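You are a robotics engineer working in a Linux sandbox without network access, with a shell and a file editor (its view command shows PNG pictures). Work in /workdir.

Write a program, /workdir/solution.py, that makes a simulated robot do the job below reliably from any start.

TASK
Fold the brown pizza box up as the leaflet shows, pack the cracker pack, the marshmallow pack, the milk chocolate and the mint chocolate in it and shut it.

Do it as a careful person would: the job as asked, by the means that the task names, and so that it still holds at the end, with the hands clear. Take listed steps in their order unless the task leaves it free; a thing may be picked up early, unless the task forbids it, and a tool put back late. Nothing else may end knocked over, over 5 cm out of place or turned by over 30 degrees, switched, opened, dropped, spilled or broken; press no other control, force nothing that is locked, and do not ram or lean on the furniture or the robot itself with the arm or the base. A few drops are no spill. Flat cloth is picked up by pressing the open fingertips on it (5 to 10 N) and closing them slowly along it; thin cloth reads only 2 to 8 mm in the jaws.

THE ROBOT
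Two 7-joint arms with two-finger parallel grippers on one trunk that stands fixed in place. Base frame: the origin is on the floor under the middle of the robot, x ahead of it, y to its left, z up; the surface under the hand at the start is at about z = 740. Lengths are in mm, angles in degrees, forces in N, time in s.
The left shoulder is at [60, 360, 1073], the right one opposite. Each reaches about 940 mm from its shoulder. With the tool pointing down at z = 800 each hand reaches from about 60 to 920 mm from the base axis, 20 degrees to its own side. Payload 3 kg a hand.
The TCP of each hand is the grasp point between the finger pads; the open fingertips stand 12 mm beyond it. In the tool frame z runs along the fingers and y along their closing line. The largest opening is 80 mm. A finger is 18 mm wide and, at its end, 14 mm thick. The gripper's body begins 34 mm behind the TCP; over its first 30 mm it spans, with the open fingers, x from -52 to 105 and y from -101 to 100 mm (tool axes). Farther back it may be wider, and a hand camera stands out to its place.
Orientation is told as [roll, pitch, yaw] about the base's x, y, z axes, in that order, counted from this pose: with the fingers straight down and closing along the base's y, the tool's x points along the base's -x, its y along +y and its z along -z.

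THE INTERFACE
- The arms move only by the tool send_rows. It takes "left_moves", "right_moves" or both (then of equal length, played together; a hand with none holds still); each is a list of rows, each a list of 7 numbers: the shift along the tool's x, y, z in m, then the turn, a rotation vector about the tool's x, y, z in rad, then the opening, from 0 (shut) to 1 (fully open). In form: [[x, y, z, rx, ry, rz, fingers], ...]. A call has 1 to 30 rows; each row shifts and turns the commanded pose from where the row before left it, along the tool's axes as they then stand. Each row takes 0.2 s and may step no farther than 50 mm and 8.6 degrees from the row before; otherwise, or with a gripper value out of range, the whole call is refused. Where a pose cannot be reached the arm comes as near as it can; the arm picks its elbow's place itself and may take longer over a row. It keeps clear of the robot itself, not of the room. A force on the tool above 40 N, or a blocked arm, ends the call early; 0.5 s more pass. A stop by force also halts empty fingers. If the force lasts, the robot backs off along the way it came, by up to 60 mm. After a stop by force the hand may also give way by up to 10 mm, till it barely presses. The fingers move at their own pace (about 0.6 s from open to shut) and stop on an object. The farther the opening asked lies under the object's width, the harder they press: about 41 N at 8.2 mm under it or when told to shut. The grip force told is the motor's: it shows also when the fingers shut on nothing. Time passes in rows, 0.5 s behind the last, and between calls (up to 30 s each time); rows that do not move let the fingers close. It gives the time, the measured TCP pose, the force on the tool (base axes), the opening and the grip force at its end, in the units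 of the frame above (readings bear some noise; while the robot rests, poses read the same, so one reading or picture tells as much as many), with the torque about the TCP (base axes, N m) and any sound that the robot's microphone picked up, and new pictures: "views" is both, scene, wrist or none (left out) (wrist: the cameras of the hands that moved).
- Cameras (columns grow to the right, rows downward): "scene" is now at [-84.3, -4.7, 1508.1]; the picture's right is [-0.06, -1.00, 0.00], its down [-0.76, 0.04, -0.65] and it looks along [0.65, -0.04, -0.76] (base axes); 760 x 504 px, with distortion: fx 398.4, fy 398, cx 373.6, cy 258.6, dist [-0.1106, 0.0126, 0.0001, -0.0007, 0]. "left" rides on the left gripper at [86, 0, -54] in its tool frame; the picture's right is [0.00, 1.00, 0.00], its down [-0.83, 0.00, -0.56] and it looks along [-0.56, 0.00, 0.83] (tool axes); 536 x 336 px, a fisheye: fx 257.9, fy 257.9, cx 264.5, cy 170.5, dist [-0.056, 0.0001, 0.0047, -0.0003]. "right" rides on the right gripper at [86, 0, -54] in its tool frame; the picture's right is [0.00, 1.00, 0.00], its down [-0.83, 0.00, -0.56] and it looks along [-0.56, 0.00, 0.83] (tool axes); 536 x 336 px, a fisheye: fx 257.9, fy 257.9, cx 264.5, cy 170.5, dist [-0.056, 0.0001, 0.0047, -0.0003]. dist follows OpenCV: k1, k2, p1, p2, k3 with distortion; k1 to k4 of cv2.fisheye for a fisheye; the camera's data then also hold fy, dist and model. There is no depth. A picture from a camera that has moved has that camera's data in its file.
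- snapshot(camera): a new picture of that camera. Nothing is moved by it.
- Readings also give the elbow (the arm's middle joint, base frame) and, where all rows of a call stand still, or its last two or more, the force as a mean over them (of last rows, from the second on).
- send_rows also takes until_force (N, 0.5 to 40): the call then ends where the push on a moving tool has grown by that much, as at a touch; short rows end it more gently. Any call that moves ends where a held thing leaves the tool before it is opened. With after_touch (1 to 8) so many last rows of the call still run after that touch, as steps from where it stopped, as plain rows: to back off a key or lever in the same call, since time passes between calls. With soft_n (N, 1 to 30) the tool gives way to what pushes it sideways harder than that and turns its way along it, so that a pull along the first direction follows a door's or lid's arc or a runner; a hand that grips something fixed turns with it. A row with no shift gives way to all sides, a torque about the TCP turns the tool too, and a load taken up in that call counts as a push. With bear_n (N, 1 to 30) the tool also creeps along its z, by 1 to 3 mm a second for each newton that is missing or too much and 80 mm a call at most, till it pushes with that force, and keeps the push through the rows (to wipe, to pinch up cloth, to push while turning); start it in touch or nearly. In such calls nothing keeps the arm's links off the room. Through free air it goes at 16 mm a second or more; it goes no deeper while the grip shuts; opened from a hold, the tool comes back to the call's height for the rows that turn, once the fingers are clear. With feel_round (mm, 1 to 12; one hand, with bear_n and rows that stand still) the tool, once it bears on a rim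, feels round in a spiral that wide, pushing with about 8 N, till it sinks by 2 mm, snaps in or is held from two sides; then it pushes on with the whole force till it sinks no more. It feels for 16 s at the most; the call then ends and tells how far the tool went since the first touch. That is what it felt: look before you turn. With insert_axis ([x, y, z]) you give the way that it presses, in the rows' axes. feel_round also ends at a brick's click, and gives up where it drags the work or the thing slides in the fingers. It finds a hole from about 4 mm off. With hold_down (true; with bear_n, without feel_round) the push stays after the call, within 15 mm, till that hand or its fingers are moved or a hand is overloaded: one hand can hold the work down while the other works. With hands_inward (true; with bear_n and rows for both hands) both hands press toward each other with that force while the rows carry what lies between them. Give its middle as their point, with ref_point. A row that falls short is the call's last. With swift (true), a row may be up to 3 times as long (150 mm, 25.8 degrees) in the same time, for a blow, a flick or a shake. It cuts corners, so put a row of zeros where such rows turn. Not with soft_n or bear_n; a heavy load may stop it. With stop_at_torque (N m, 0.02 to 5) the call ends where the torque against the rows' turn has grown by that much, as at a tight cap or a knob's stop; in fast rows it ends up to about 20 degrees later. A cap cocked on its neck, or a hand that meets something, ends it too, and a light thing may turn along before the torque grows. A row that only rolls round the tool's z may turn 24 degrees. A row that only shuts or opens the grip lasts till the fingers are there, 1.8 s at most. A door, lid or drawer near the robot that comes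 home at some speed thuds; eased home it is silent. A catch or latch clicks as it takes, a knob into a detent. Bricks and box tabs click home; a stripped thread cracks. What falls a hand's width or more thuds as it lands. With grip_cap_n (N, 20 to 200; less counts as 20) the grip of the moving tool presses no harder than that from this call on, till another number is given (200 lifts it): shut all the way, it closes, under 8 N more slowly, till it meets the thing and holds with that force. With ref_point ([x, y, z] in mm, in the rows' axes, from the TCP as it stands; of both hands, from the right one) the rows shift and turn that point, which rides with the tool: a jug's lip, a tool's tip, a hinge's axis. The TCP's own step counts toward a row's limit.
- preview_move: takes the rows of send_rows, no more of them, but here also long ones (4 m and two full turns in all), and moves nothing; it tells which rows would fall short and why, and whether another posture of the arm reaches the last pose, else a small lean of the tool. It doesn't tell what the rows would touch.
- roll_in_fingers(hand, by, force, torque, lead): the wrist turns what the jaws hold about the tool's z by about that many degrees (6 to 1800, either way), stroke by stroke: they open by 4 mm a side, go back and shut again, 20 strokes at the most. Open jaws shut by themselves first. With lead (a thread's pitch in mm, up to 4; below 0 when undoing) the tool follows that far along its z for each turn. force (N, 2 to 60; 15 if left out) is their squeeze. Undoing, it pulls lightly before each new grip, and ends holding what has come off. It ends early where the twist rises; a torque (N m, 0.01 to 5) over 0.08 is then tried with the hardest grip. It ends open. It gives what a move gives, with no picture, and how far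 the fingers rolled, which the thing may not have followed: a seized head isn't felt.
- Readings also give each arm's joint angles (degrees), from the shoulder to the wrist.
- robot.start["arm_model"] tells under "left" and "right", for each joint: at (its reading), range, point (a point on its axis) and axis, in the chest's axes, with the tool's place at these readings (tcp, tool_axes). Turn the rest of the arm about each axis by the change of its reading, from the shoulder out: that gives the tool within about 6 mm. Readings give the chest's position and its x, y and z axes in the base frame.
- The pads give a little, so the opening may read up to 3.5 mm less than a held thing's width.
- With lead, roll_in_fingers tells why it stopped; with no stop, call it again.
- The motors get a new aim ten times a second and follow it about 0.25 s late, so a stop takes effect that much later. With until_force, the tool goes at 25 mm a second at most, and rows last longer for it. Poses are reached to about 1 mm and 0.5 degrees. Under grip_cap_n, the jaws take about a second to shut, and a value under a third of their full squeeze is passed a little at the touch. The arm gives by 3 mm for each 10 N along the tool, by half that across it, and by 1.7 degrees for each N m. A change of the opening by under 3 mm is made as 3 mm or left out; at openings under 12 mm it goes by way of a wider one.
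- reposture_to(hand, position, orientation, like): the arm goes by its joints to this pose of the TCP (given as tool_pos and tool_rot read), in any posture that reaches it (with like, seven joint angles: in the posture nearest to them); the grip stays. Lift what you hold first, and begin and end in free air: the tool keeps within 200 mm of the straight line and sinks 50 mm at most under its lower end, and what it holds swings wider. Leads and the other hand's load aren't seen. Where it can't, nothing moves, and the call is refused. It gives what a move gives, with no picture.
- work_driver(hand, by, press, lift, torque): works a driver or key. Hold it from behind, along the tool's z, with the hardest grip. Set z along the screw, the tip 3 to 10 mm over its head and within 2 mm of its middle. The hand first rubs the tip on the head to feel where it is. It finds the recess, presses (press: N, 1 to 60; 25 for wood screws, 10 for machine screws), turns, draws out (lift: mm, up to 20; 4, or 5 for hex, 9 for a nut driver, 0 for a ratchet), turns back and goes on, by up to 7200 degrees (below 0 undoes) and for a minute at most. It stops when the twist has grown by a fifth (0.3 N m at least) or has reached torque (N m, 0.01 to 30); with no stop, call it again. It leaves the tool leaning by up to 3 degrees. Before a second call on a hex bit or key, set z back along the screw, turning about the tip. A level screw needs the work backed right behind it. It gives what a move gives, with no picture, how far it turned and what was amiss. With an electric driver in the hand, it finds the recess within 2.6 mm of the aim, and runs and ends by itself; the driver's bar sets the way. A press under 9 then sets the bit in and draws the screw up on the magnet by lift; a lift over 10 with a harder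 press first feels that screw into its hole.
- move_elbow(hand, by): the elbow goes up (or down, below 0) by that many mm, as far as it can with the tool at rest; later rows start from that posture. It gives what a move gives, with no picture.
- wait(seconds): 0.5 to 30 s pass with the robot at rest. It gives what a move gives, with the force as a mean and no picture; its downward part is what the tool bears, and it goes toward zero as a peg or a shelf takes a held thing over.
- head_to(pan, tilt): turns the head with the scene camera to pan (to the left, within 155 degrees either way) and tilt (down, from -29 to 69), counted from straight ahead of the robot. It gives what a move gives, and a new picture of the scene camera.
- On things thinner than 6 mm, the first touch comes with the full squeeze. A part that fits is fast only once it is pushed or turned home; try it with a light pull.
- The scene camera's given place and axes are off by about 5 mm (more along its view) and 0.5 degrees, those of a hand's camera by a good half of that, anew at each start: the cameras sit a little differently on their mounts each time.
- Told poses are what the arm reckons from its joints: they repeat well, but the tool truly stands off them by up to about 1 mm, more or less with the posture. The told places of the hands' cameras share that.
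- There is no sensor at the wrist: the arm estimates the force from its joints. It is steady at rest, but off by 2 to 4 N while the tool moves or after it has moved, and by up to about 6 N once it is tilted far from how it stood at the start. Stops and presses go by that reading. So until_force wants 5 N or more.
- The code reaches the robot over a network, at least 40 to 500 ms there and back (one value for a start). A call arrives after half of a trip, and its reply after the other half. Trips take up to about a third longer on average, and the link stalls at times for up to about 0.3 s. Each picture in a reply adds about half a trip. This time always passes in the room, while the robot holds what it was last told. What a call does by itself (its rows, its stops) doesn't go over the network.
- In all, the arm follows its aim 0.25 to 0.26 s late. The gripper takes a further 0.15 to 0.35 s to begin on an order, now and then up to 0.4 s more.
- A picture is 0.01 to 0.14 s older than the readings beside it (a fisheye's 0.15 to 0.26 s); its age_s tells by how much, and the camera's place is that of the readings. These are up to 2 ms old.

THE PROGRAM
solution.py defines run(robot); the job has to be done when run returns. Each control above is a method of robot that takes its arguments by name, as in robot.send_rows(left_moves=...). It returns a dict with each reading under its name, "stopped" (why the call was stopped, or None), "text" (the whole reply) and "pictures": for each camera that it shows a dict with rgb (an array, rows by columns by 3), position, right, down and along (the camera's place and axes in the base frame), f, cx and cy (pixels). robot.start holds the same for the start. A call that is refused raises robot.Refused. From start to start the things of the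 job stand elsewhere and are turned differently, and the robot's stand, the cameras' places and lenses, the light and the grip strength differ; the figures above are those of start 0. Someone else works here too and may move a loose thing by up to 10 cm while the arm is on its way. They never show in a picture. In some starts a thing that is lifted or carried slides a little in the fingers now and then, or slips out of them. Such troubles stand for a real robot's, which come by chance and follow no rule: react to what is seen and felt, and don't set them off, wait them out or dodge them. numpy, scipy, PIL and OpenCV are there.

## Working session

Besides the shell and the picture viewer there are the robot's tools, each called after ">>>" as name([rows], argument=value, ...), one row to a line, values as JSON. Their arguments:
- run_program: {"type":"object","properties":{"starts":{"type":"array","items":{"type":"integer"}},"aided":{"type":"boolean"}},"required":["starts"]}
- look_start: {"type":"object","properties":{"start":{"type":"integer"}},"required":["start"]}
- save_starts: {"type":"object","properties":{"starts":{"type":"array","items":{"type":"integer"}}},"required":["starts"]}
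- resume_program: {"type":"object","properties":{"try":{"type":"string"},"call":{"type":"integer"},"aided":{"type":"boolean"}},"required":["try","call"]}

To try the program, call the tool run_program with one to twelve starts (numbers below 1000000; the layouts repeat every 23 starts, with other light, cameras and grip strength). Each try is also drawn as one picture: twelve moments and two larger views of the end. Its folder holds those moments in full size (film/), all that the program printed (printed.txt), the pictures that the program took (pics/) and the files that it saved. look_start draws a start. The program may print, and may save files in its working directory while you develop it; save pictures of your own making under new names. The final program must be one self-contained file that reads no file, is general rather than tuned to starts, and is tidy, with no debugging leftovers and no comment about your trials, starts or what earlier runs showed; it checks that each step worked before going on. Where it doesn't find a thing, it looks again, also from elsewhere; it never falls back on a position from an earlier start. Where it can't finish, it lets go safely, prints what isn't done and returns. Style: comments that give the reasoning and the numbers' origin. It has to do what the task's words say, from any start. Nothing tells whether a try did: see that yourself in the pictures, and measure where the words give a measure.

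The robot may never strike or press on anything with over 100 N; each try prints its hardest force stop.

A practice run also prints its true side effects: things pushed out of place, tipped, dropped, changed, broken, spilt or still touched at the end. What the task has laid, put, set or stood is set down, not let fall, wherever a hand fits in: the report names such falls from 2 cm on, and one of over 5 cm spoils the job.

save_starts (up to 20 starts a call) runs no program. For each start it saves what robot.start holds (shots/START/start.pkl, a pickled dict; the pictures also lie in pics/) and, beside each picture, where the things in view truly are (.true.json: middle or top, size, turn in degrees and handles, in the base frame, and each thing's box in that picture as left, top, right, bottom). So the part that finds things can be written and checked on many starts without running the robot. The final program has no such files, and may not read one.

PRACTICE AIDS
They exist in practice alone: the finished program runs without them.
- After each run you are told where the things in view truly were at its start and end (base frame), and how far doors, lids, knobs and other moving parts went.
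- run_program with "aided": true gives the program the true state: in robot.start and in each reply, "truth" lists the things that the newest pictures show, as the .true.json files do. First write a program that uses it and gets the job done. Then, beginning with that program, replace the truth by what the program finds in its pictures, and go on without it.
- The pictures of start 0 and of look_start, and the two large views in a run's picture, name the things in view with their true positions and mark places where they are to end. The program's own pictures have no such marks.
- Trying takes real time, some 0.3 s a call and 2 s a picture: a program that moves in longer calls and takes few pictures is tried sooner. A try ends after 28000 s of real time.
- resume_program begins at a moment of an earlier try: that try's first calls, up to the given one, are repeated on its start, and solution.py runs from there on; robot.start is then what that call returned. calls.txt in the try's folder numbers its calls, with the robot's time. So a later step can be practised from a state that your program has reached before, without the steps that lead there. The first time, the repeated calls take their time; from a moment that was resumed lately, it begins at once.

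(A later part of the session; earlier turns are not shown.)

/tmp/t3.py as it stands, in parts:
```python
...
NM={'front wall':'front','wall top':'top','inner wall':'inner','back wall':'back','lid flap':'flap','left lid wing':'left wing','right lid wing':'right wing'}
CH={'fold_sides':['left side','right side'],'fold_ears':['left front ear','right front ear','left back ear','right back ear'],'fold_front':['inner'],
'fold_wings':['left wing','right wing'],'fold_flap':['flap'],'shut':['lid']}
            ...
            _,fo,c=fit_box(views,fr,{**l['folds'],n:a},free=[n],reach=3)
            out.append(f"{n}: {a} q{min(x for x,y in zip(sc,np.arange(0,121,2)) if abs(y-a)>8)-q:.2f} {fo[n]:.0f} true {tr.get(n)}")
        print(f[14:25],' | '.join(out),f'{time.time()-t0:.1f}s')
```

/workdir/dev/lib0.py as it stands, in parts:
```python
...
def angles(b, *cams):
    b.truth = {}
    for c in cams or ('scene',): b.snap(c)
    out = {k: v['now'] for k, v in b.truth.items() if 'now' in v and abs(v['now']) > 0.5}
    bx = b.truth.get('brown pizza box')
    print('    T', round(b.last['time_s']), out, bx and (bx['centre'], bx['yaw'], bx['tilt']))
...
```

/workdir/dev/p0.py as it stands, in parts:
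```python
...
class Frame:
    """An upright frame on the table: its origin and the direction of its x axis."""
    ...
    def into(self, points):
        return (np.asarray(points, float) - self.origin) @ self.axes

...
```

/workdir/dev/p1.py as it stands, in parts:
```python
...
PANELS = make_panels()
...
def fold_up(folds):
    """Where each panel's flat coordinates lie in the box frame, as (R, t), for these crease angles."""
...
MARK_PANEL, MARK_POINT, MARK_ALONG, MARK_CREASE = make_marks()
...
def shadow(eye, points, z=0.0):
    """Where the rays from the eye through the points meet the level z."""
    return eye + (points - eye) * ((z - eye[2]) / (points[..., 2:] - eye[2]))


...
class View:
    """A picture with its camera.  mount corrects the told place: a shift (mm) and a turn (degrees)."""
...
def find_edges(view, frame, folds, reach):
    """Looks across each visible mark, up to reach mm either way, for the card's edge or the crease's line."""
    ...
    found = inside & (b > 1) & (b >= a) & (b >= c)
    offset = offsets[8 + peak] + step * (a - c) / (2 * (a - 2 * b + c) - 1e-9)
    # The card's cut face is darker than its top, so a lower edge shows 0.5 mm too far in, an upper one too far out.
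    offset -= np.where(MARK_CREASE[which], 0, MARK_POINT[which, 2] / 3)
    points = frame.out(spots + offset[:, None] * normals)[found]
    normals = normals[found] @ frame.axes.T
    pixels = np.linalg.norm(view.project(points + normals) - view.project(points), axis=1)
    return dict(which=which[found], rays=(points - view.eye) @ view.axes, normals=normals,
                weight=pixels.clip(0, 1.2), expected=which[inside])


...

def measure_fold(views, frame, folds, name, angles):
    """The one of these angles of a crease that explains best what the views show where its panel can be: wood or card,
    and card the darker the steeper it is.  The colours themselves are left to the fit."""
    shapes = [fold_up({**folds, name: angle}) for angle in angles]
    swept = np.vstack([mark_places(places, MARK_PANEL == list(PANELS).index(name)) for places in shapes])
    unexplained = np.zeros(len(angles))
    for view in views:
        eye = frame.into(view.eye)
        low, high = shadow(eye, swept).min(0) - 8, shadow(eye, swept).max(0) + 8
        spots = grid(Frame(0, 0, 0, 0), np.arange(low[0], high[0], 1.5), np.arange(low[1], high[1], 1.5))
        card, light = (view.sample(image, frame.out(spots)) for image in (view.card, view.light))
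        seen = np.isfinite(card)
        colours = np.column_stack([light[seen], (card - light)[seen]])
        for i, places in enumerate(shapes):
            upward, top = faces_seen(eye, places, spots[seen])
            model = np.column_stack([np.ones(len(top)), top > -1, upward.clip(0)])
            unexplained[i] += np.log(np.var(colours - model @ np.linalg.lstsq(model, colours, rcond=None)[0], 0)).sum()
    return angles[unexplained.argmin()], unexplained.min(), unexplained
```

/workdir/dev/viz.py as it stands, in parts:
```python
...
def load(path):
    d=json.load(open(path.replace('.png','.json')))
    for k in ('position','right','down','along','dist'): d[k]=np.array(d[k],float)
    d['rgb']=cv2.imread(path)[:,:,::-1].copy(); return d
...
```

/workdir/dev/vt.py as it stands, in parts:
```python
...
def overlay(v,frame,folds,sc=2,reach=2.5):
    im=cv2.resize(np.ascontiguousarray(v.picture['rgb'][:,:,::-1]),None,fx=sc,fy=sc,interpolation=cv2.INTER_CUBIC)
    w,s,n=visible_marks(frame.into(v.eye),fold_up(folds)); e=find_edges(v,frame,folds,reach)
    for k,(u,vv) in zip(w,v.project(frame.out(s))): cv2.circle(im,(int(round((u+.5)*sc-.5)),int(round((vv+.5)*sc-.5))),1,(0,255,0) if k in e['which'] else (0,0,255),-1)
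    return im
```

```bash
cd /workdir && cat > /tmp/t4.py <<'E'
exec(open('/workdir/dev/vt.py').read())
import pickle
rows=[]
for r,st in (('046_start17','fold_sides'),('047_start1','fold_sides'),('047_start1','fold_ears')):
    l=[l for l in pickle.load(open(f'/workdir/runs/{r}/looks.pkl','rb')) if l['step'][:1]==[st]][0]
    views=[View(n,p,l['mounts'][n]) for n,p in l['pics']]
    a,b=[overlay(v,Frame(*l['box']),l['folds'],2) for v in views]
    rows.append(np.hstack([a[180:560,180:880],b[180:560,200:900]]))
cv2.imwrite('/tmp/a.png',np.vstack(rows))
E
python3 /tmp/t4.py
```

```text
(no output)
```

View /tmp/a.png

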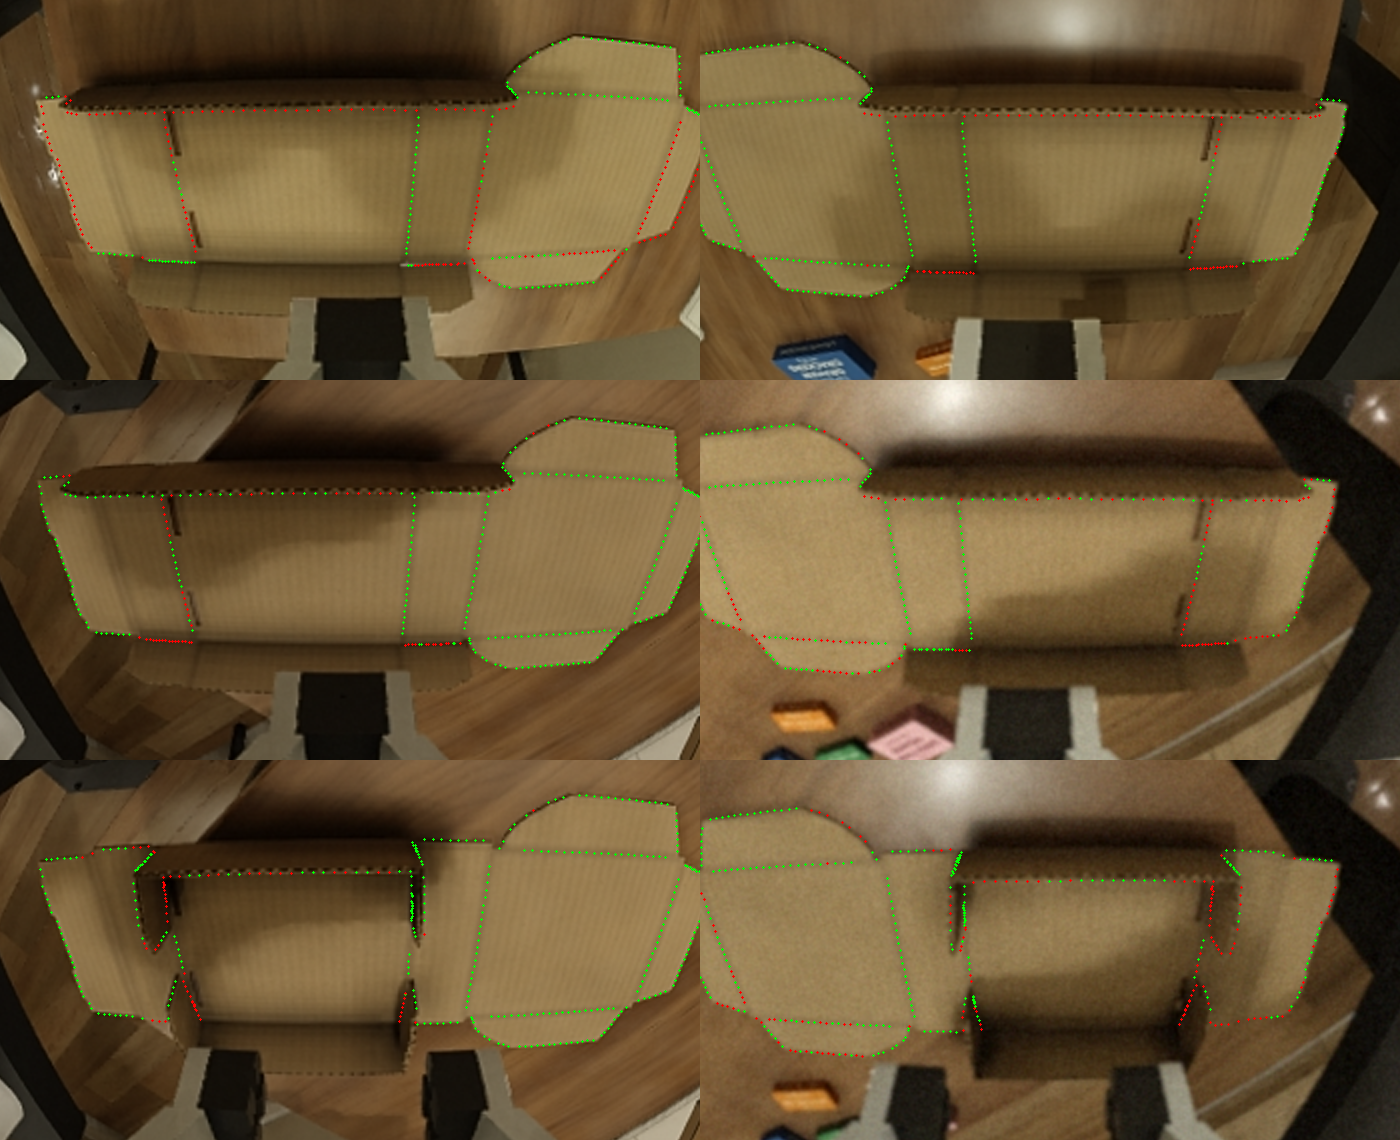

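```bash
cd /workdir && python3 - <<'E'
s=open('/workdir/dev/p1.py').read()
s=s.replace("weight=pixels.clip(0, 1.2), expected=which[inside])","weight=pixels.clip(0, 1.2), offset=offset[found], expected=which[inside])")
a=s.index("def measure_fold")
s=s[:a]+'''def measure_fold(views, frame, folds, name, angles):
    """The one of these angles of a crease at which the edges that swing with it are met best.  Seen edge on, they lie
    on the crease itself, where any raised panel has an edge; so such marks do not count."""
    _, _, point, away, _ = PANELS[name]
    feet = MARK_POINT - np.outer((MARK_POINT - (*point, 0)) @ away, away)
    swings = MARK_PANEL == list(PANELS).index(name)

    def score(angle):
        met, expected, places = 0, 10, fold_up({**folds, name: angle})        # a few marks may be met by chance
        R, t = places[name]
        for view in views:
            edges, eye = find_edges(view, frame, {**folds, name: angle}, 3), frame.into(view.eye)
            off = shadow(eye, MARK_POINT @ R.T + t) - shadow(eye, feet @ R.T + t)
            counts = swings & (np.linalg.norm(np.cross(off, R @ np.cross(away, Z)), axis=1) > 6)
            met += counts[edges['which']] @ (1 - (edges['offset'] / 3) ** 2)
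            expected += counts[edges['expected']].sum()
        return met / expected

    scores = [score(angle) for angle in angles]
    return angles[np.argmax(scores)], max(scores), -np.array(scores)
'''
open('/workdir/dev/p1.py','w').write(s)
s=open('/tmp/t3.py').read()
s=s.replace("q{min(x for x,y in zip(sc,np.arange(0,121,2)) if abs(y-a)>8)-q:.2f}","q{q:.2f}/{-min(x for x,y in zip(sc,np.arange(0,121,2)) if abs(y-a)>8):.2f}").replace("'fold_ears':['left front ear','right front ear','left back ear','right back ear'],","")
open('/tmp/t3.py','w').write(s)
E
python3 /tmp/t3.py
```

```text
044_start0/ left side: 64 q0.59/0.32 65 true 67.6 | right side: 86 q0.61/0.04 86 true 86.8 3.4s
044_start17 left side: 80 q0.71/0.41 80 true 81.1 | right side: 80 q0.64/0.03 80 true 80.8 3.4s
044_start6/ left side: 80 q0.65/0.47 80 true 82.1 | right side: 80 q0.67/0.06 80 true 81.2 3.4s
046_start0/ left side: 80 q0.60/0.24 80 true 80.5 | right side: 76 q0.56/0.22 77 true 80.8 3.3s
046_start17 left side: 78 q0.69/0.17 78 true 80.2 | right side: 78 q0.71/0.01 78 true 79.7 3.3s
046_start17 inner: 94 q0.76/0.06 93 true 92.0 1.8s
046_start17 left wing: 88 q0.56/0.09 88 true None | right wing: 88 q0.65/0.08 88 true None 3.4s
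046_start17 flap: 52 q0.84/0.74 57 true None 1.8s
046_start17 lid: 94 q0.58/0.28 94 true 94.2 1.6s
046_start4/ left side: 80 q0.51/0.02 79 true 80.3 | right side: 74 q0.61/0.27 75 true 79.8 3.2s
046_start6/ left side: 70 q0.65/0.60 70 true 81.6 | right side: 80 q0.69/0.07 79 true 80.7 3.2s
047_start0/ left side: 84 q0.61/0.23 82 true 84.0 | right side: 82 q0.62/0.22 82 true 84.1 3.0s
047_start0/ inner: 94 q0.61/0.20 94 true 97.4 1.6s
047_start0/ left wing: 20 q0.59/0.20 20 true None | right wing: 20 q0.78/0.25 20 true None 3.1s
047_start0/ flap: 48 q0.54/0.41 48 true None 1.6s
047_start0/ lid: 96 q0.22/0.18 96 true 49.3 1.6s
047_start1/ left side: 82 q0.62/0.41 81 true 83.9 | right side: 82 q0.52/0.33 81 true 83.7 3.2s
047_start1/ inner: 94 q0.46/0.33 94 true 92.7 1.7s
047_start1/ left wing: 86 q0.64/0.44 86 true None | right wing: 88 q0.49/0.22 86 true None 3.2s
047_start1/ flap: 52 q0.63/0.54 54 true None 1.7s
047_start1/ lid: 94 q0.47/0.26 93 true 93.4 1.6s
047_start6/ left side: 84 q0.65/0.57 83 true 83.1 | right side: 84 q0.63/0.03 83 true 83.6 3.4s
047_start6/ inner: 94 q0.73/0.06 94 true 92.3 1.8s
047_start6/ left wing: 100 q0.61/0.13 101 true None | right wing: 30 q0.80/0.55 29 true None 3.3s
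048_start0/ left wing: 84 q0.61/0.31 84 true 86.9 | right wing: 86 q0.56/0.10 85 true 88.3 3.3s
```

```bash
cd /workdir && for s in 0 6; do echo "== $s"; awk '/>> hold_down/,/>> look/' runs/047_start$s/log.txt | cut -c1-200 | python3 -c "
import sys,re
for l in sys.stdin:
    if l.strip().startswith('true'):
        m=re.search(r'\{.*\}',l)
        d=eval(m[0]) if m else {}
        print('   ',[d.get(k) for k in ('fw','wt','iw')],end='')
    else: print('\n'+l.rstrip()[:175],end='')
"; done
```

```text
== 0

    >> hold_down
135 t254 R9 | [-131, 40, 233] F[-1, 1, 0] o34.2 | [7, 215, 28] F[2, 0, 0] o79.8
136 t255 R4 | [-131, 40, 233] F[-2, 1, 0] o34.2 | [7, 215, 18] F[4, -5, 15] o79.8
    >> lift_front
137 t259 L14 | [0, -204, 32] F[-1, 1, 2] o0.0 | [7, 216, 18] F[4, -5, 14] o79.8
138 t260 L4 | [0, -204, 4] F[-1, 0, 0] o0.0 | [7, 216, 18] F[4, -5, 15] o79.8
139 t262 L7 | [0, -192, 5] F[-2, -5, 0] o0.0 | [7, 216, 18] F[3, -2, 14] o79.8
140 t265 L9 | [0, -190, 30] F[0, -5, 0] o0.0 | [7, 217, 18] F[3, 0, 13] o79.8
141 t271 L28 | [0, -67, 108] F[-2, -2, 2] o0.0 | [7, 217, 18] F[3, 0, 14] o79.8
142 t274 wait  | [0, -66, 108] F[-3, -2, 2] o0.0 | [7, 217, 18] F[3, 0, 13] o79.8
143 t277 L11 | [0, -179, 122] F[0, 1, 0] o0.0 | [7, 217, 18] F[2, 1, 12] o79.7
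    >> crease_top
144 t280 L12 | [0, -161, 121] F[2, 1, -2] o60.3 | [7, 217, 18] F[3, 0, 13] o79.7
145 t282 L5 | [0, -133, 75] F[2, 3, 1] o60.3 | [7, 217, 18] F[3, -1, 13] o79.7
146 t283 L2 | [0, -134, 75] F[1, 3, 1] o2.7 | [7, 217, 18] F[3, 0, 13] o79.7
147 t289 L25 | [0, -92, 63] F[-3, 1, 8] o2.7 | [7, 217, 18] F[3, 0, 13] o79.7
148 t292 wait  | [0, -92, 62] F[-2, 2, 7] o2.7 | [7, 217, 18] F[3, -1, 13] o79.7
149 t294 L5 | [0, -108, 78] F[-2, 2, -1] o2.7 | [7, 217, 18] F[3, 0, 13] o79.7
150 t296 L2 | [0, -108, 78] F[-2, 1, -1] o29.5 | [7, 217, 18] F[3, 0, 14] o79.7
151 t297 L3 | [0, -117, 121] F[2, 2, 0] o29.5 | [7, 217, 18] F[4, 0, 14] o79.7
    >> roll_in
152 t299 L6 | [0, -112, 93] F[0, 0, 1] o39.5 | [7, 217, 18] F[4, -1, 13] o79.7    [66, 58, 2]
154 t301 L5 | [0, -99, 87] F[-1, -1, 3] o39.5 | [7, 217, 18] F[4, 0, 13] o79.7    [70, 68, 4]
156 t303 L8 | [0, -84, 72] F[-2, 0, 3] o42.6 | [7, 217, 18] F[3, 0, 13] o79.7    [81, 78, 9]
158 t305 L5 | [0, -75, 64] F[-2, -2, 6] o45.4 | [7, 217, 18] F[4, 0, 13] o79.7    [91, 80, 9]
160 t306 L4 | [1, -69, 60] F[-2, -5, 13] o44.9 | [7, 217, 18] F[3, 1, 12] o79.7    [91, 82, 14]
162 t308 L4 | [2, -67, 51] F[0, -2, 13] o45.5 | [7, 217, 18] F[3, 0, 12] o79.7    [91, 81, 31]
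164 t309 L4 | [1, -69, 40] F[0, 4, 4] o40.6 | [7, 217, 18] F[3, 0, 12] o79.7    [89, 97, 33]
166 t310 L4 | [0, -72, 32] F[-1, 3, 4] o31.8 | [7, 217, 18] F[4, -3, 14] o79.7    [89, 98, 52]
168 t312 L4 | [1, -72, 32] F[-1, 2, 3] o31.8 | [7, 217, 18] F[5, -4, 14] o79.7    [89, 97, 56]
170 t313 L4 | [0, -72, 24] F[1, 3, 4] o31.8 | [7, 217, 18] F[4, -3, 13] o79.7    [89, 97, 62]
172 t315 L4 | [0, -73, 24] F[1, 8, 2] o25.1 | [7, 216, 18] F[2, -4, 13] o79.7    [89, 89, 73]
174 t316 L4 | [1, -75, 25] F[0, 1, 1] o10.6 | [7, 216, 18] F[3, -1, -2] o79.8 stopped in row 2 (right hand): the force on the tool passed its limit at 40    [90, 70, 110]
176 t318 L6R6 | [0, -76, 22] F[2, 11, 0] o17.5 | [7, 216, 18] F[5, -6, 13] o79.8    [90, 70, 108]
178 t320 L4 | [-1, -75, 22] F[0, 14, 0] o11.9 | [6, 215, 18] F[5, -7, 13] o79.8    [90, 70, 110]
180 t322 L4 | [-1, -75, 24] F[-2, 14, 2] o9.9 | [6, 214, 18] F[5, -7, 14] o79.7    [90, 70, 110]
182 t325 L4 | [-1, -78, 22] F[2, 10, -2] o12.0 | [6, 214, 18] F[4, -8, 14] o79.7    [90, 74, 106]
184 t328 L4 | [-1, -77, 22] F[0, 0, 0] o15.1 | [6, 214, 18] F[4, -7, 13] o79.7    [90, 75, 104]
186 t329 L4 | [0, -82, 22] F[-2, 2, -1] o21.1 | [6, 214, 18] F[3, -6, 12] o79.7    [90, 78, 102]
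188 t331 L2 | [0, -83, 24] F[0, 1, 1] o75.5 | [6, 214, 18] F[4, -7, 13] o79.7    [90, 78, 101]
190 t332 L3 | [-1, -65, 112] F[-1, 0, 1] o79.9 | [6, 214, 18] F[4, -7, 13] o79.7    [90, 78, 101]
192 t333 R3 | [0, -64, 111] F[-1, 0, 1] o79.9 | [7, 215, 109] F[2, 1, -3] o79.8
    >> press_tabs
193 t335 L3 | [-1, -80, 68] F[1, 0, 0] o0.0 | [7, 215, 109] F[1, 0, -2] o79.8
194 t337 L7 | [-1, -79, 63] F[-7, -1, 29] o0.0 | [7, 215, 110] F[1, 0, -2] o79.8  heard: click, click
195 t338 L2 | [-1, -80, 111] F[0, 2, 0] o0.0 | [7, 215, 109] F[1, 0, -1] o79.8
    >> look== 6

    >> hold_down
135 t311 R9 | [-128, 40, 232] F[1, 0, -1] o34.2 | [7, 215, 27] F[0, -1, 0] o79.8
136 t313 R4 | [-128, 40, 232] F[1, -1, -1] o34.2 | [7, 215, 18] F[2, -5, 15] o80.0
    >> lift_front
137 t317 L14 | [-1, -204, 32] F[0, 0, 0] o0.0 | [7, 215, 18] F[2, -4, 14] o80.0
138 t319 L4 | [-1, -203, 4] F[1, 0, 0] o0.0 | [7, 215, 18] F[2, -5, 15] o80.0
139 t321 L7 | [-2, -192, 4] F[1, -9, -1] o0.0 | [8, 217, 18] F[0, 0, 13] o80.0
140 t324 L9 | [-1, -189, 30] F[1, -5, -1] o0.0 | [8, 218, 18] F[0, 4, 12] o79.8
141 t330 L28 | [-1, -67, 107] F[1, -4, 1] o0.0 | [8, 218, 18] F[1, 3, 13] o79.5
142 t334 wait  | [-1, -66, 108] F[2, -4, 1] o0.0 | [8, 218, 18] F[1, 3, 13] o79.5
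143 t337 L11 | [-1, -179, 123] F[1, -1, -1] o0.0 | [8, 217, 18] F[1, 2, 13] o79.5
    >> crease_top
144 t340 L12 | [-2, -161, 120] F[0, 0, -1] o60.3 | [8, 217, 18] F[1, 2, 12] o79.5
145 t342 L5 | [-1, -134, 75] F[0, 0, -1] o60.3 | [8, 217, 18] F[1, 1, 13] o79.5
146 t345 L2 | [-1, -133, 75] F[0, 2, -2] o2.6 | [8, 217, 18] F[1, 2, 13] o79.5
147 t351 L25 | [-1, -93, 63] F[1, -4, 5] o2.6 | [8, 217, 18] F[1, 1, 13] o79.8
148 t354 wait  | [-1, -92, 63] F[1, -3, 5] o2.6 | [8, 217, 18] F[1, 1, 13] o79.8
149 t356 L5 | [-1, -108, 78] F[2, -1, -1] o2.6 | [8, 217, 18] F[1, 1, 13] o79.8
150 t358 L2 | [-1, -108, 77] F[2, -1, -1] o29.6 | [8, 217, 18] F[1, 0, 13] o79.8
151 t360 L3 | [-2, -116, 120] F[0, 0, -2] o29.6 | [8, 217, 18] F[0, 1, 12] o79.8
    >> roll_in
152 t362 L6 | [-1, -111, 92] F[0, -1, -1] o39.4 | [8, 217, 18] F[1, 0, 12] o79.8    [67, 58, 3]
154 t364 L5 | [-1, -99, 86] F[1, -1, 1] o39.4 | [8, 217, 18] F[2, 0, 14] o79.8    [72, 67, 4]
156 t368 L8 | [-1, -83, 71] F[-1, 0, 4] o42.6 | [8, 217, 18] F[1, 0, 13] o79.8    [83, 77, 9]
158 t370 L5 | [-1, -75, 64] F[-1, -5, 6] o45.2 | [8, 217, 18] F[1, 1, 13] o79.8    [91, 78, 11]
160 t372 L4 | [0, -69, 60] F[1, -7, 11] o44.9 | [8, 217, 18] F[1, 1, 12] o79.8    [91, 82, 14]
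162 t375 L4 | [0, -67, 53] F[2, -2, 13] o45.2 | [8, 217, 18] F[1, 1, 13] o79.8    [91, 80, 29]
164 t377 L4 | [-1, -69, 41] F[0, 1, 3] o40.6 | [8, 217, 18] F[2, 0, 14] o79.8    [89, 97, 31]
166 t379 L4 | [-1, -72, 32] F[1, 3, 3] o31.9 | [7, 217, 18] F[1, 0, 13] o79.5    [89, 98, 50]
168 t382 L4 | [-1, -72, 32] F[0, 3, 3] o31.9 | [7, 217, 18] F[2, 0, 13] o79.5    [89, 97, 55]
170 t384 L4 | [-1, -73, 24] F[2, 1, 3] o31.9 | [7, 217, 18] F[1, 0, 13] o79.5    [89, 97, 61]
172 t386 L4 | [-2, -73, 24] F[0, -2, 1] o24.9 | [7, 217, 18] F[1, 0, 4] o79.8 stopped in row 2 (right hand): the force on the tool passed its limit at 40    [89, 89, 74]
174 t388 L6R6 | [-1, -73, 22] F[2, 6, 0] o24.9 | [7, 216, 18] F[3, 0, 16] o79.5    [89, 86, 78]
176 t391 L4 | [0, -76, 23] F[0, 0, 0] o16.2 | [7, 216, 18] F[1, 0, 2] o79.8 stopped in row 1 (left hand): the held thing left the tool; the commanded p    [90, 71, 103]
178 t395 L6R6 | [-1, -78, 21] F[1, 0, 0] o16.8 | [7, 216, 18] F[1, -1, 2] o79.8 stopped in row 6 (left hand): the held thing left the tool; the commanded p    [89, 70, 104]
180 t398 L5R5 | [0, -77, 22] F[-1, 2, 0] o17.1 | [7, 216, 18] F[4, -3, 16] o79.8    [89, 71, 102]
182 t400 L4 | [0, -79, 22] F[1, 2, -1] o11.3 | [7, 217, 18] F[4, -2, 15] o80.0    [90, 71, 109]
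184 t403 L4 | [0, -79, 23] F[0, 2, 3] o9.9 | [7, 217, 18] F[3, -2, 15] o80.0    [90, 70, 110]
186 t406 L4 | [-1, -80, 22] F[0, 3, -2] o10.7 | [7, 217, 18] F[3, -2, 15] o80.0    [90, 73, 107]
188 t409 L4 | [0, -81, 22] F[1, 1, -1] o15.1 | [7, 217, 18] F[3, -2, 15] o80.0    [90, 74, 104]
190 t411 L4 | [0, -82, 22] F[0, -1, -1] o20.9 | [7, 217, 18] F[3, -2, 15] o80.0    [90, 75, 104]
192 t413 L2 | [0, -82, 24] F[1, -1, -1] o75.4 | [7, 217, 18] F[3, -2, 15] o80.0    [90, 76, 103]
194 t416 L3 | [-1, -64, 112] F[1, -1, -2] o80.0 | [7, 217, 18] F[2, -2, 15] o80.0    [90, 76, 103]
196 t418 R3 | [0, -64, 111] F[0, -1, -1] o80.0 | [7, 215, 110] F[2, 0, 0] o79.8
    >> press_tabs
197 t419 L3 | [0, -80, 67] F[0, 0, 0] o0.0 | [7, 215, 110] F[0, 0, 0] o79.8
198 t421 L7 | [0, -78, 63] F[-7, -1, 24] o0.0 | [7, 215, 110] F[0, 0, 0] o79.8  heard: click, click
199 t423 L2 | [0, -80, 112] F[0, 0, -1] o0.0 | [6, 215, 110] F[0, -1, 0] o79.8
    >> look
```

```bash
cd /workdir && grep -n "Slip\|held thing" runs/04[4-7]*/log.txt | cut -c1-220; awk '/>> pack/,/>> shut/' runs/047_start1/log.txt | cut -c1-170 | head -60
```

```text
runs/046_start0/log.txt:239:164 t308 L4 | [0, -77, 23] F[-1, 1, 0] o16.5 | [8, 216, 18] F[2, 0, 0] o79.7 stopped in row 2 (left hand): the held thing left the tool; the commanded pose is now the measured one
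runs/046_start0/log.txt:240:   !! roll_in Slip('stopped in row 2 (left hand): the held thing left the tool; the commanded pose is now the measured one')
runs/046_start0/log.txt:241:   !! fold_front Slip('stopped in row 2 (left hand): the held thing left the tool; the commanded pose is now the measured one')
runs/046_start4/log.txt:252:167 t343 L4 | [0, -77, 22] F[1, 1, 1] o23.0 | [8, 216, 18] F[-1, -1, 0] o79.8 stopped in row 4 (left hand): the held thing left the tool; the commanded pose is now the measured one
runs/046_start4/log.txt:253:   !! roll_in Slip('stopped in row 4 (left hand): the held thing left the tool; the commanded pose is now the measured one')
runs/046_start4/log.txt:254:   !! fold_front Slip('stopped in row 4 (left hand): the held thing left the tool; the commanded pose is now the measured one')
runs/046_start6/log.txt:240:165 t382 L4 | [0, -76, 22] F[0, 0, 0] o15.9 | [7, 216, 18] F[1, -1, 0] o79.8 stopped in row 1 (left hand): the held thing left the tool; the commanded pose is now the measured one
runs/046_start6/log.txt:241:   !! roll_in Slip('stopped in row 1 (left hand): the held thing left the tool; the commanded pose is now the measured one')
runs/046_start6/log.txt:242:   !! fold_front Slip('stopped in row 1 (left hand): the held thing left the tool; the commanded pose is now the measured one')
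runs/047_start1/log.txt:256:181 t388 L4 | [1, -79, 26] F[1, 0, 2] o10.1 | [7, 215, 18] F[-1, 3, -2] o79.9 stopped in row 3 (left hand): the held thing left the tool; the commanded p
runs/047_start6/log.txt:251:176 t391 L4 | [0, -76, 23] F[0, 0, 0] o16.2 | [7, 216, 18] F[1, 0, 2] o79.8 stopped in row 1 (left hand): the held thing left the tool; the commanded p
runs/047_start6/log.txt:253:178 t395 L6R6 | [-1, -78, 21] F[1, 0, 0] o16.8 | [7, 216, 18] F[1, -1, 2] o79.8 stopped in row 6 (left hand): the held thing left the tool; the commanded p
  >> pack
    >> put_in cracker pack
      >> pick cracker pack
277 t578 reposture_to right | [-127, 41, 232] F[0, -1, 1] o30.2 | [245, -39, 300] F[0, 3, -2] o0.0 [-6, -22, 0, 146, 0, 55, -6] 
278 t581 reposture_to left | [-364, 315, 175] F[0, -2, 1] o30.2 | [245, -39, 300] F[0, 2, -1] o0.0 [11, 51, 0, 63, 0, 66, -42] 
279 t583 L4 | [-365, 314, 104] F[-1, -1, 0] o73.2 | [245, -39, 300] F[0, 3, -1] o0.0 
        >> see_packs left
280 snapshot left
       cracker pack [812, 214, 128] err [-2.1, -0.7, 0.4] z 751.0
       marshmallow pack [653, 92, 43] err [-1.9, 2.0, -2.4] z 752.0
       milk chocolate [765, 77, 29] err [-0.5, 2.1, -13.8] z 748.0
       mint chocolate [740, 146, 33] err [-2.0, -0.4, 0.1] z 748.0
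281 t586 L4 | [-365, 312, 51] F[0, -1, 1] o73.2 | [245, -39, 300] F[0, 2, -1] o0.0 
282 t588 L7 | [-365, 312, 19] F[-1, -1, 1] o73.2 | [245, -39, 300] F[0, 3, -1] o0.0 
283 t590 L1 | [-365, 312, 19] F[0, -2, 0] o54.2 | [245, -39, 300] F[0, 3, -1] o0.0 
284 t592 L5 | [-365, 312, 75] F[0, -2, 0] o54.2 | [245, -39, 300] F[0, 3, -1] o0.0 
285 t596 L19 | [-1, 44, 76] F[-1, -2, 0] o54.0 | [245, -39, 300] F[0, 2, -1] o0.0 
286 t598 L3 | [-1, 44, 48] F[0, -1, 0] o54.0 | [245, -39, 300] F[1, 2, -1] o0.0 
287 t600 L6 | [0, 45, 25] F[0, -2, 6] o54.0 | [245, -39, 300] F[1, 2, -1] o0.0 
      >> release left
288 t602 L3 | [0, 45, 26] F[-1, -3, 1] o62.2 | [245, -39, 300] F[1, 2, -1] o0.0 
289 t604 L4 | [-1, 44, 67] F[0, -2, 0] o62.2 | [245, -39, 300] F[1, 2, -1] o0.0 
290 t606 L1 | [-1, 44, 107] F[0, -1, 0] o79.9 | [245, -39, 300] F[1, 1, -2] o0.0 
    >> put_in marshmallow pack
      >> pick marshmallow pack
291 t607 L2 | [-2, 44, 159] F[0, -1, -1] o79.9 | [245, -39, 300] F[1, 2, -2] o0.0 
292 t611 reposture_to left | [-244, 151, 175] F[0, -1, 0] o79.9 | [245, -39, 300] F[1, 2, -3] o0.0 [27, 28, -3, 104, 2, 48, 67] 
293 t612 L4 | [-245, 151, 106] F[0, -2, 1] o70.1 | [245, -39, 300] F[2, 3, 0] o0.0 
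        >> see_packs left
294 snapshot left
       marshmallow pack [651, 92, 42] err [-1.4, 0.7, -0.8] z 752.0
       milk chocolate [765, 77, 29] err [-0.5, 2.1, -13.8] z 748.0
       mint chocolate [740, 146, 33] err [-1.0, -0.4, 0.1] z 748.0
295 t615 L4 | [-245, 150, 53] F[0, -1, 1] o70.1 | [245, -39, 300] F[2, 2, -2] o0.0 
296 t617 L7 | [-245, 149, 20] F[-1, -1, 1] o70.1 | [245, -39, 300] F[2, 2, -2] o0.0 
297 t619 L1 | [-245, 149, 20] F[-1, -1, 1] o50.9 | [245, -39, 300] F[2, 2, -2] o0.0 
298 t621 L5 | [-246, 150, 77] F[0, -2, 1] o50.9 | [245, -39, 300] F[2, 2, -2] o0.0 
299 t625 L13 | [-1, -27, 78] F[0, 0, -1] o50.9 | [245, -39, 300] F[0, 3, 0] o0.0 
300 t626 L3 | [-1, -27, 50] F[0, 0, 0] o50.9 | [245, -39, 300] F[0, 3, 0] o0.0 
301 t629 L6 | [-1, -28, 32] F[0, -2, -1] o50.9 | [245, -39, 300] F[1, 3, -1] o0.0 stopped in row 6 (left hand): the force on the tool changed by as much as w
      >> release left
302 t630 L3 | [-1, -28, 32] F[0, -2, -1] o58.8 | [245, -39, 300] F[1, 3, 0] o0.0 
303 t632 L4 | [-1, -28, 76] F[0, -1, 0] o58.8 | [245, -39, 300] F[1, 3, -1] o0.0 
304 t634 L1 | [-1, -27, 117] F[1, -2, 0] o79.7 | [245, -39, 300] F[1, 5, -2] o0.0 
    >> put_in milk chocolate
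      >> pick milk chocolate
305 t635 L2 | [-1, -27, 159] F[-1, 0, 0] o79.7 | [245, -39, 300] F[1, 4, -1] o0.0 
306 t637 reposture_to left | [-229, 264, 172] F[0, -1, 1] o79.7 | [244, -38, 300] F[0, 4, -1] o0.0 [23, 49, -1, 68, 1, 63, 50] 
307 t638 L4 | [-228, 264, 103] F[0, -1, 1] o47.8 | [245, -39, 300] F[0, 3, -2] o0.0 
        >> see_packs left
308 snapshot left
       milk chocolate [765, 79, 16] err [-1.0, 0.4, -0.7] z 748.0
       mint chocolate [740, 146, 34] err [-1.0, -0.2, -1.4] z 748.0
309 t641 L4 | [-230, 264, 50] F[0, 0, 2] o47.8 | [245, -39, 300] F[0, 3, -2] o0.0 
310 t643 L7 | [-229, 264, 18] F[-1, 0, 0] o47.8 | [245, -39, 300] F[1, 3, -1] o0.0 
311 t645 L1 | [-229, 264, 18] F[-1, 0, 0] o29.5 | [245, -39, 300] F[1, 3, -1] o0.0 
312 t647 L5 | [-230, 264, 74] F[1, -2, -1] o29.5 | [245, -39, 300] F[1, 3, 0] o0.0 
313 t651 L14 | [0, 45, 74] F[0, -1, 0] o29.5 | [245, -39, 300] F[-2, 2, -2] o0.0 
314 t652 L1 | [1, 45, 69] F[0, -1, 0] o29.5 | [245, -39, 300] F[-2, 2, -2] o0.0 
315 t654 L6 | [1, 45, 43] F[0, -2, -1] o29.5 | [245, -39, 300] F[-2, 2, -2] o0.0 
```

```bash
cd /workdir && awk '/>> shut/,/>> let_go/' runs/047_start1/log.txt | cut -c1-190; awk '/>> fold_flap/,/>> pack/' runs/047_start6/log.txt | cut -c1-190
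```

```text
  >> shut
    >> clamp
338 t699 L7 | [-86, -80, 86] F[1, -1, 1] o29.8 | [129, 39, 232] F[1, 1, -1] o0.0 
339 t701 L4 | [-42, -80, 44] F[0, -1, 0] o29.8 | [129, 39, 232] F[0, 5, -2] o0.0 
340 t702 L2 | [-43, -80, 44] F[1, -1, 0] o9.4 | [129, 39, 232] F[0, 5, -2] o0.0 
    >> raise_back
341 t705 R9 | [-43, -80, 44] F[1, -3, 2] o9.4 | [-1, 305, 93] F[0, 1, -1] o34.1 
342 t707 R5 | [-43, -80, 44] F[0, -2, 0] o9.4 | [0, 305, 29] F[3, 4, -2] o34.1 
343 t709 R4 | [-43, -81, 44] F[0, -2, 1] o9.4 | [-1, 292, 34] F[0, 5, 0] o34.3 
344 t710 R1 | [-43, -80, 44] F[1, -1, 1] o9.4 | [-1, 292, 35] F[1, 2, 3] o2.4 
345 t716 R22 | [-43, -80, 44] F[1, -2, 0] o9.4 | [-1, 53, 229] F[0, 1, -1] o2.4 
346 t719 wait  | [-43, -80, 44] F[0, -2, 1] o9.4 | [-1, 53, 229] F[1, 0, -2] o2.4 
347 t722 R11 | [-43, -81, 44] F[1, -3, 0] o9.4 | [-1, 259, 149] F[0, 4, -1] o2.4 
348 t725 R2 | [-43, -80, 44] F[1, -1, 1] o9.4 | [-1, 258, 149] F[0, 2, -3] o79.9 
349 t726 R3 | [-43, -80, 44] F[1, -1, 1] o9.4 | [-1, 257, 125] F[-1, 2, 1] o79.9 
350 t728 L2 | [-43, -80, 44] F[1, -1, 1] o30.2 | [-1, 257, 125] F[-1, 2, 1] o79.9 
351 t729 L2 | [-77, -80, 79] F[1, -2, 1] o30.2 | [-1, 257, 125] F[2, 2, 0] o79.9 
    >> lower_lid
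352 t731 L2 | [-76, -86, 72] F[0, -2, 1] o0.0 | [-1, 257, 125] F[1, 1, -1] o79.9 
353 t733 L5 | [-76, -87, 64] F[-1, -2, 13] o0.0 | [-1, 257, 125] F[2, 1, 0] o79.9  LIMl6=-25
354 t740 R30 | [-76, -86, 64] F[-1, -2, 14] o0.0 | [0, -32, 189] F[0, 4, -2] o79.9  LIMl6=-25
355 t742 R6 | [-76, -86, 64] F[0, -2, 14] o0.0 | [-1, -67, 162] F[1, 4, -2] o79.9  LIMl6=-25
356 t743 L3 | [-125, -87, 84] F[1, -1, 0] o0.0 | [0, -66, 162] F[1, 4, -1] o79.9 
357 t745 R4 | [-126, -87, 84] F[1, -2, 0] o0.0 | [0, -79, 140] F[0, 4, 1] o79.9 
    >> tuck_flap
358 t748 L12 | [-34, 121, 38] F[-1, -1, 1] o0.0 | [0, -79, 141] F[-1, 3, 0] o79.9 
359 t750 L4 | [-34, 109, 38] F[2, -1, 1] o0.0 | [0, -79, 141] F[0, 3, 0] o79.9 
360 t753 R8 | [-33, 108, 38] F[2, -1, 0] o0.0 | [-1, -37, 125] F[0, 2, 0] o79.9 
361 t759 R28 | [-33, 108, 38] F[1, 0, -1] o0.0 | [0, -32, 73] F[0, 2, 2] o79.9 
362 t761 R6 | [-33, 108, 38] F[0, -1, 0] o0.0 | [0, -51, 81] F[0, 3, -1] o79.9 
363 t764 R11 | [-33, 108, 38] F[0, 0, 0] o0.0 | [0, -53, 61] F[1, 1, 2] o79.7 
364 t767 L10R10 | [-34, 130, 45] F[1, -1, 0] o0.0 | [0, -39, 114] F[1, 3, -1] o79.9 
365 t769 L3R3 | [-129, 140, 105] F[1, -2, 1] o0.0 | [0, -22, 185] F[-2, 2, -2] o79.9 
    >> look
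366 t770 L1 | [-129, 140, 120] F[0, 0, 0] o0.0 | [0, -22, 185] F[0, 1, -1] o79.9 
367 t772 L4R4 | [-129, 40, 232] F[0, -2, 1] o0.0 | [130, 40, 232] F[0, 3, -3] o79.9 
368 t776 reposture_to left | [-130, 39, 232] F[0, -1, 0] o0.0 | [130, 40, 232] F[1, 2, -1] o79.9 [-19, 38, 67, 107, -40, 62, -26] 
369 t777 reposture_to right | [-131, 40, 232] F[0, 0, 0] o0.0 | [130, 40, 232] F[1, 2, -1] o79.9 [-83, 28, 94, 134, -35, 53, -57] 
370 snapshot left
371 snapshot right
      >> locate
   !! locate Trouble('the box is not to be seen')
371 t777 ['shut'] box [506, -156, -89] err [-1.0, -4.9, 0.3] share 0.0 true {'right back ear': 90, 'right lid wing': 88, 'back wall': 87, 'lid': 93, 'right side': 89, 'left back ear': 90, 'l
   !! look Trouble('the box is not to be seen')
   !! shut Trouble('the box is not to be seen')
  >> let_go
  >> fold_flap
240 t510 R6 | [-94, 43, 232] F[1, 0, -2] o0.0 | [69, 230, 214] F[2, -1, -1] o0.0 
    >> clamp
241 t512 L6 | [0, -81, 82] F[0, 0, 1] o29.9 | [69, 230, 214] F[1, -1, -1] o0.0 
242 t514 L4 | [0, -80, 22] F[2, -1, 0] o29.9 | [69, 230, 214] F[1, -1, -1] o0.0 
243 t516 L2 | [0, -80, 22] F[2, -1, -1] o9.0 | [69, 230, 214] F[0, 0, -1] o0.0 
    >> drag
244 t518 L6 | [35, -96, 22] F[0, 0, -1] o9.0 | [69, 230, 214] F[0, 0, -1] o0.0 
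245 t521 R12 | [0, -80, 21] F[0, 0, -1] o9.0 | [1, 309, 145] F[2, -1, -1] o0.0 
    >> raise_rims {'right': array([0., 1., 0.])}
246 t523 R2 | [0, -80, 21] F[0, 1, -1] o9.0 | [0, 344, 75] F[2, 0, -1] o0.0 
      >> feel_table
247 t524 R3 | [0, -80, 21] F[-1, 0, -1] o9.0 | [1, 346, 19] F[0, 0, 0] o0.0 
248 t527 R9 | [0, -80, 21] F[-1, 1, -1] o9.0 | [1, 345, 14] F[0, 0, -1] o0.0 
249 t528 R2 | [0, -80, 21] F[-1, 1, -1] o9.0 | [1, 345, 16] F[1, -1, -1] o0.0 
250 t531 R10 | [0, -80, 21] F[-1, 1, -1] o9.0 | [1, 336, 16] F[1, 0, 0] o0.0 
251 t534 R6 | [0, -80, 21] F[0, 1, -1] o9.0 | [1, 332, 16] F[0, 0, -1] o0.0 
252 t536 R6 | [0, -80, 21] F[-1, 0, -1] o9.0 | [1, 326, 16] F[0, -1, -1] o0.0 
253 t538 R7 | [0, -80, 21] F[-1, 0, -1] o9.0 | [1, 322, 16] F[0, 0, -1] o0.0 
254 t540 R6 | [0, -80, 21] F[-1, 0, -1] o9.0 | [1, 317, 16] F[1, 0, 0] o0.0 
   !! raise_rims Trouble('the fingers missed the edge')
   !! fold_flap Trouble('the fingers missed the edge')
  >> let_go
255 t542 L3R3 | [0, -80, 21] F[-1, 0, -1] o80.0 | [1, 317, 16] F[1, 0, 0] o79.8 
256 t545 L5R5 | [0, -81, 72] F[0, 0, -1] o80.0 | [1, 311, 66] F[0, 0, -1] o79.8 
257 t546 L3 | [0, -82, 160] F[1, -1, -2] o80.0 | [1, 311, 66] F[0, 0, -1] o79.8 
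258 t550 reposture_to left | [-443, 29, 300] F[1, 1, -1] o80.0 | [1, 311, 66] F[0, 0, -1] o79.8 [-6, -21, 0, 146, 0, 55, -6] 
259 t551 R3 | [-442, 30, 300] F[1, 0, -1] o80.0 | [1, 310, 162] F[0, -1, -1] o79.8 
260 t554 reposture_to right | [-442, 29, 300] F[0, 0, -1] o80.0 | [357, 28, 300] F[0, 0, 0] o79.8 [-6, -22, 0, 146, 0, 56, -6] 
```

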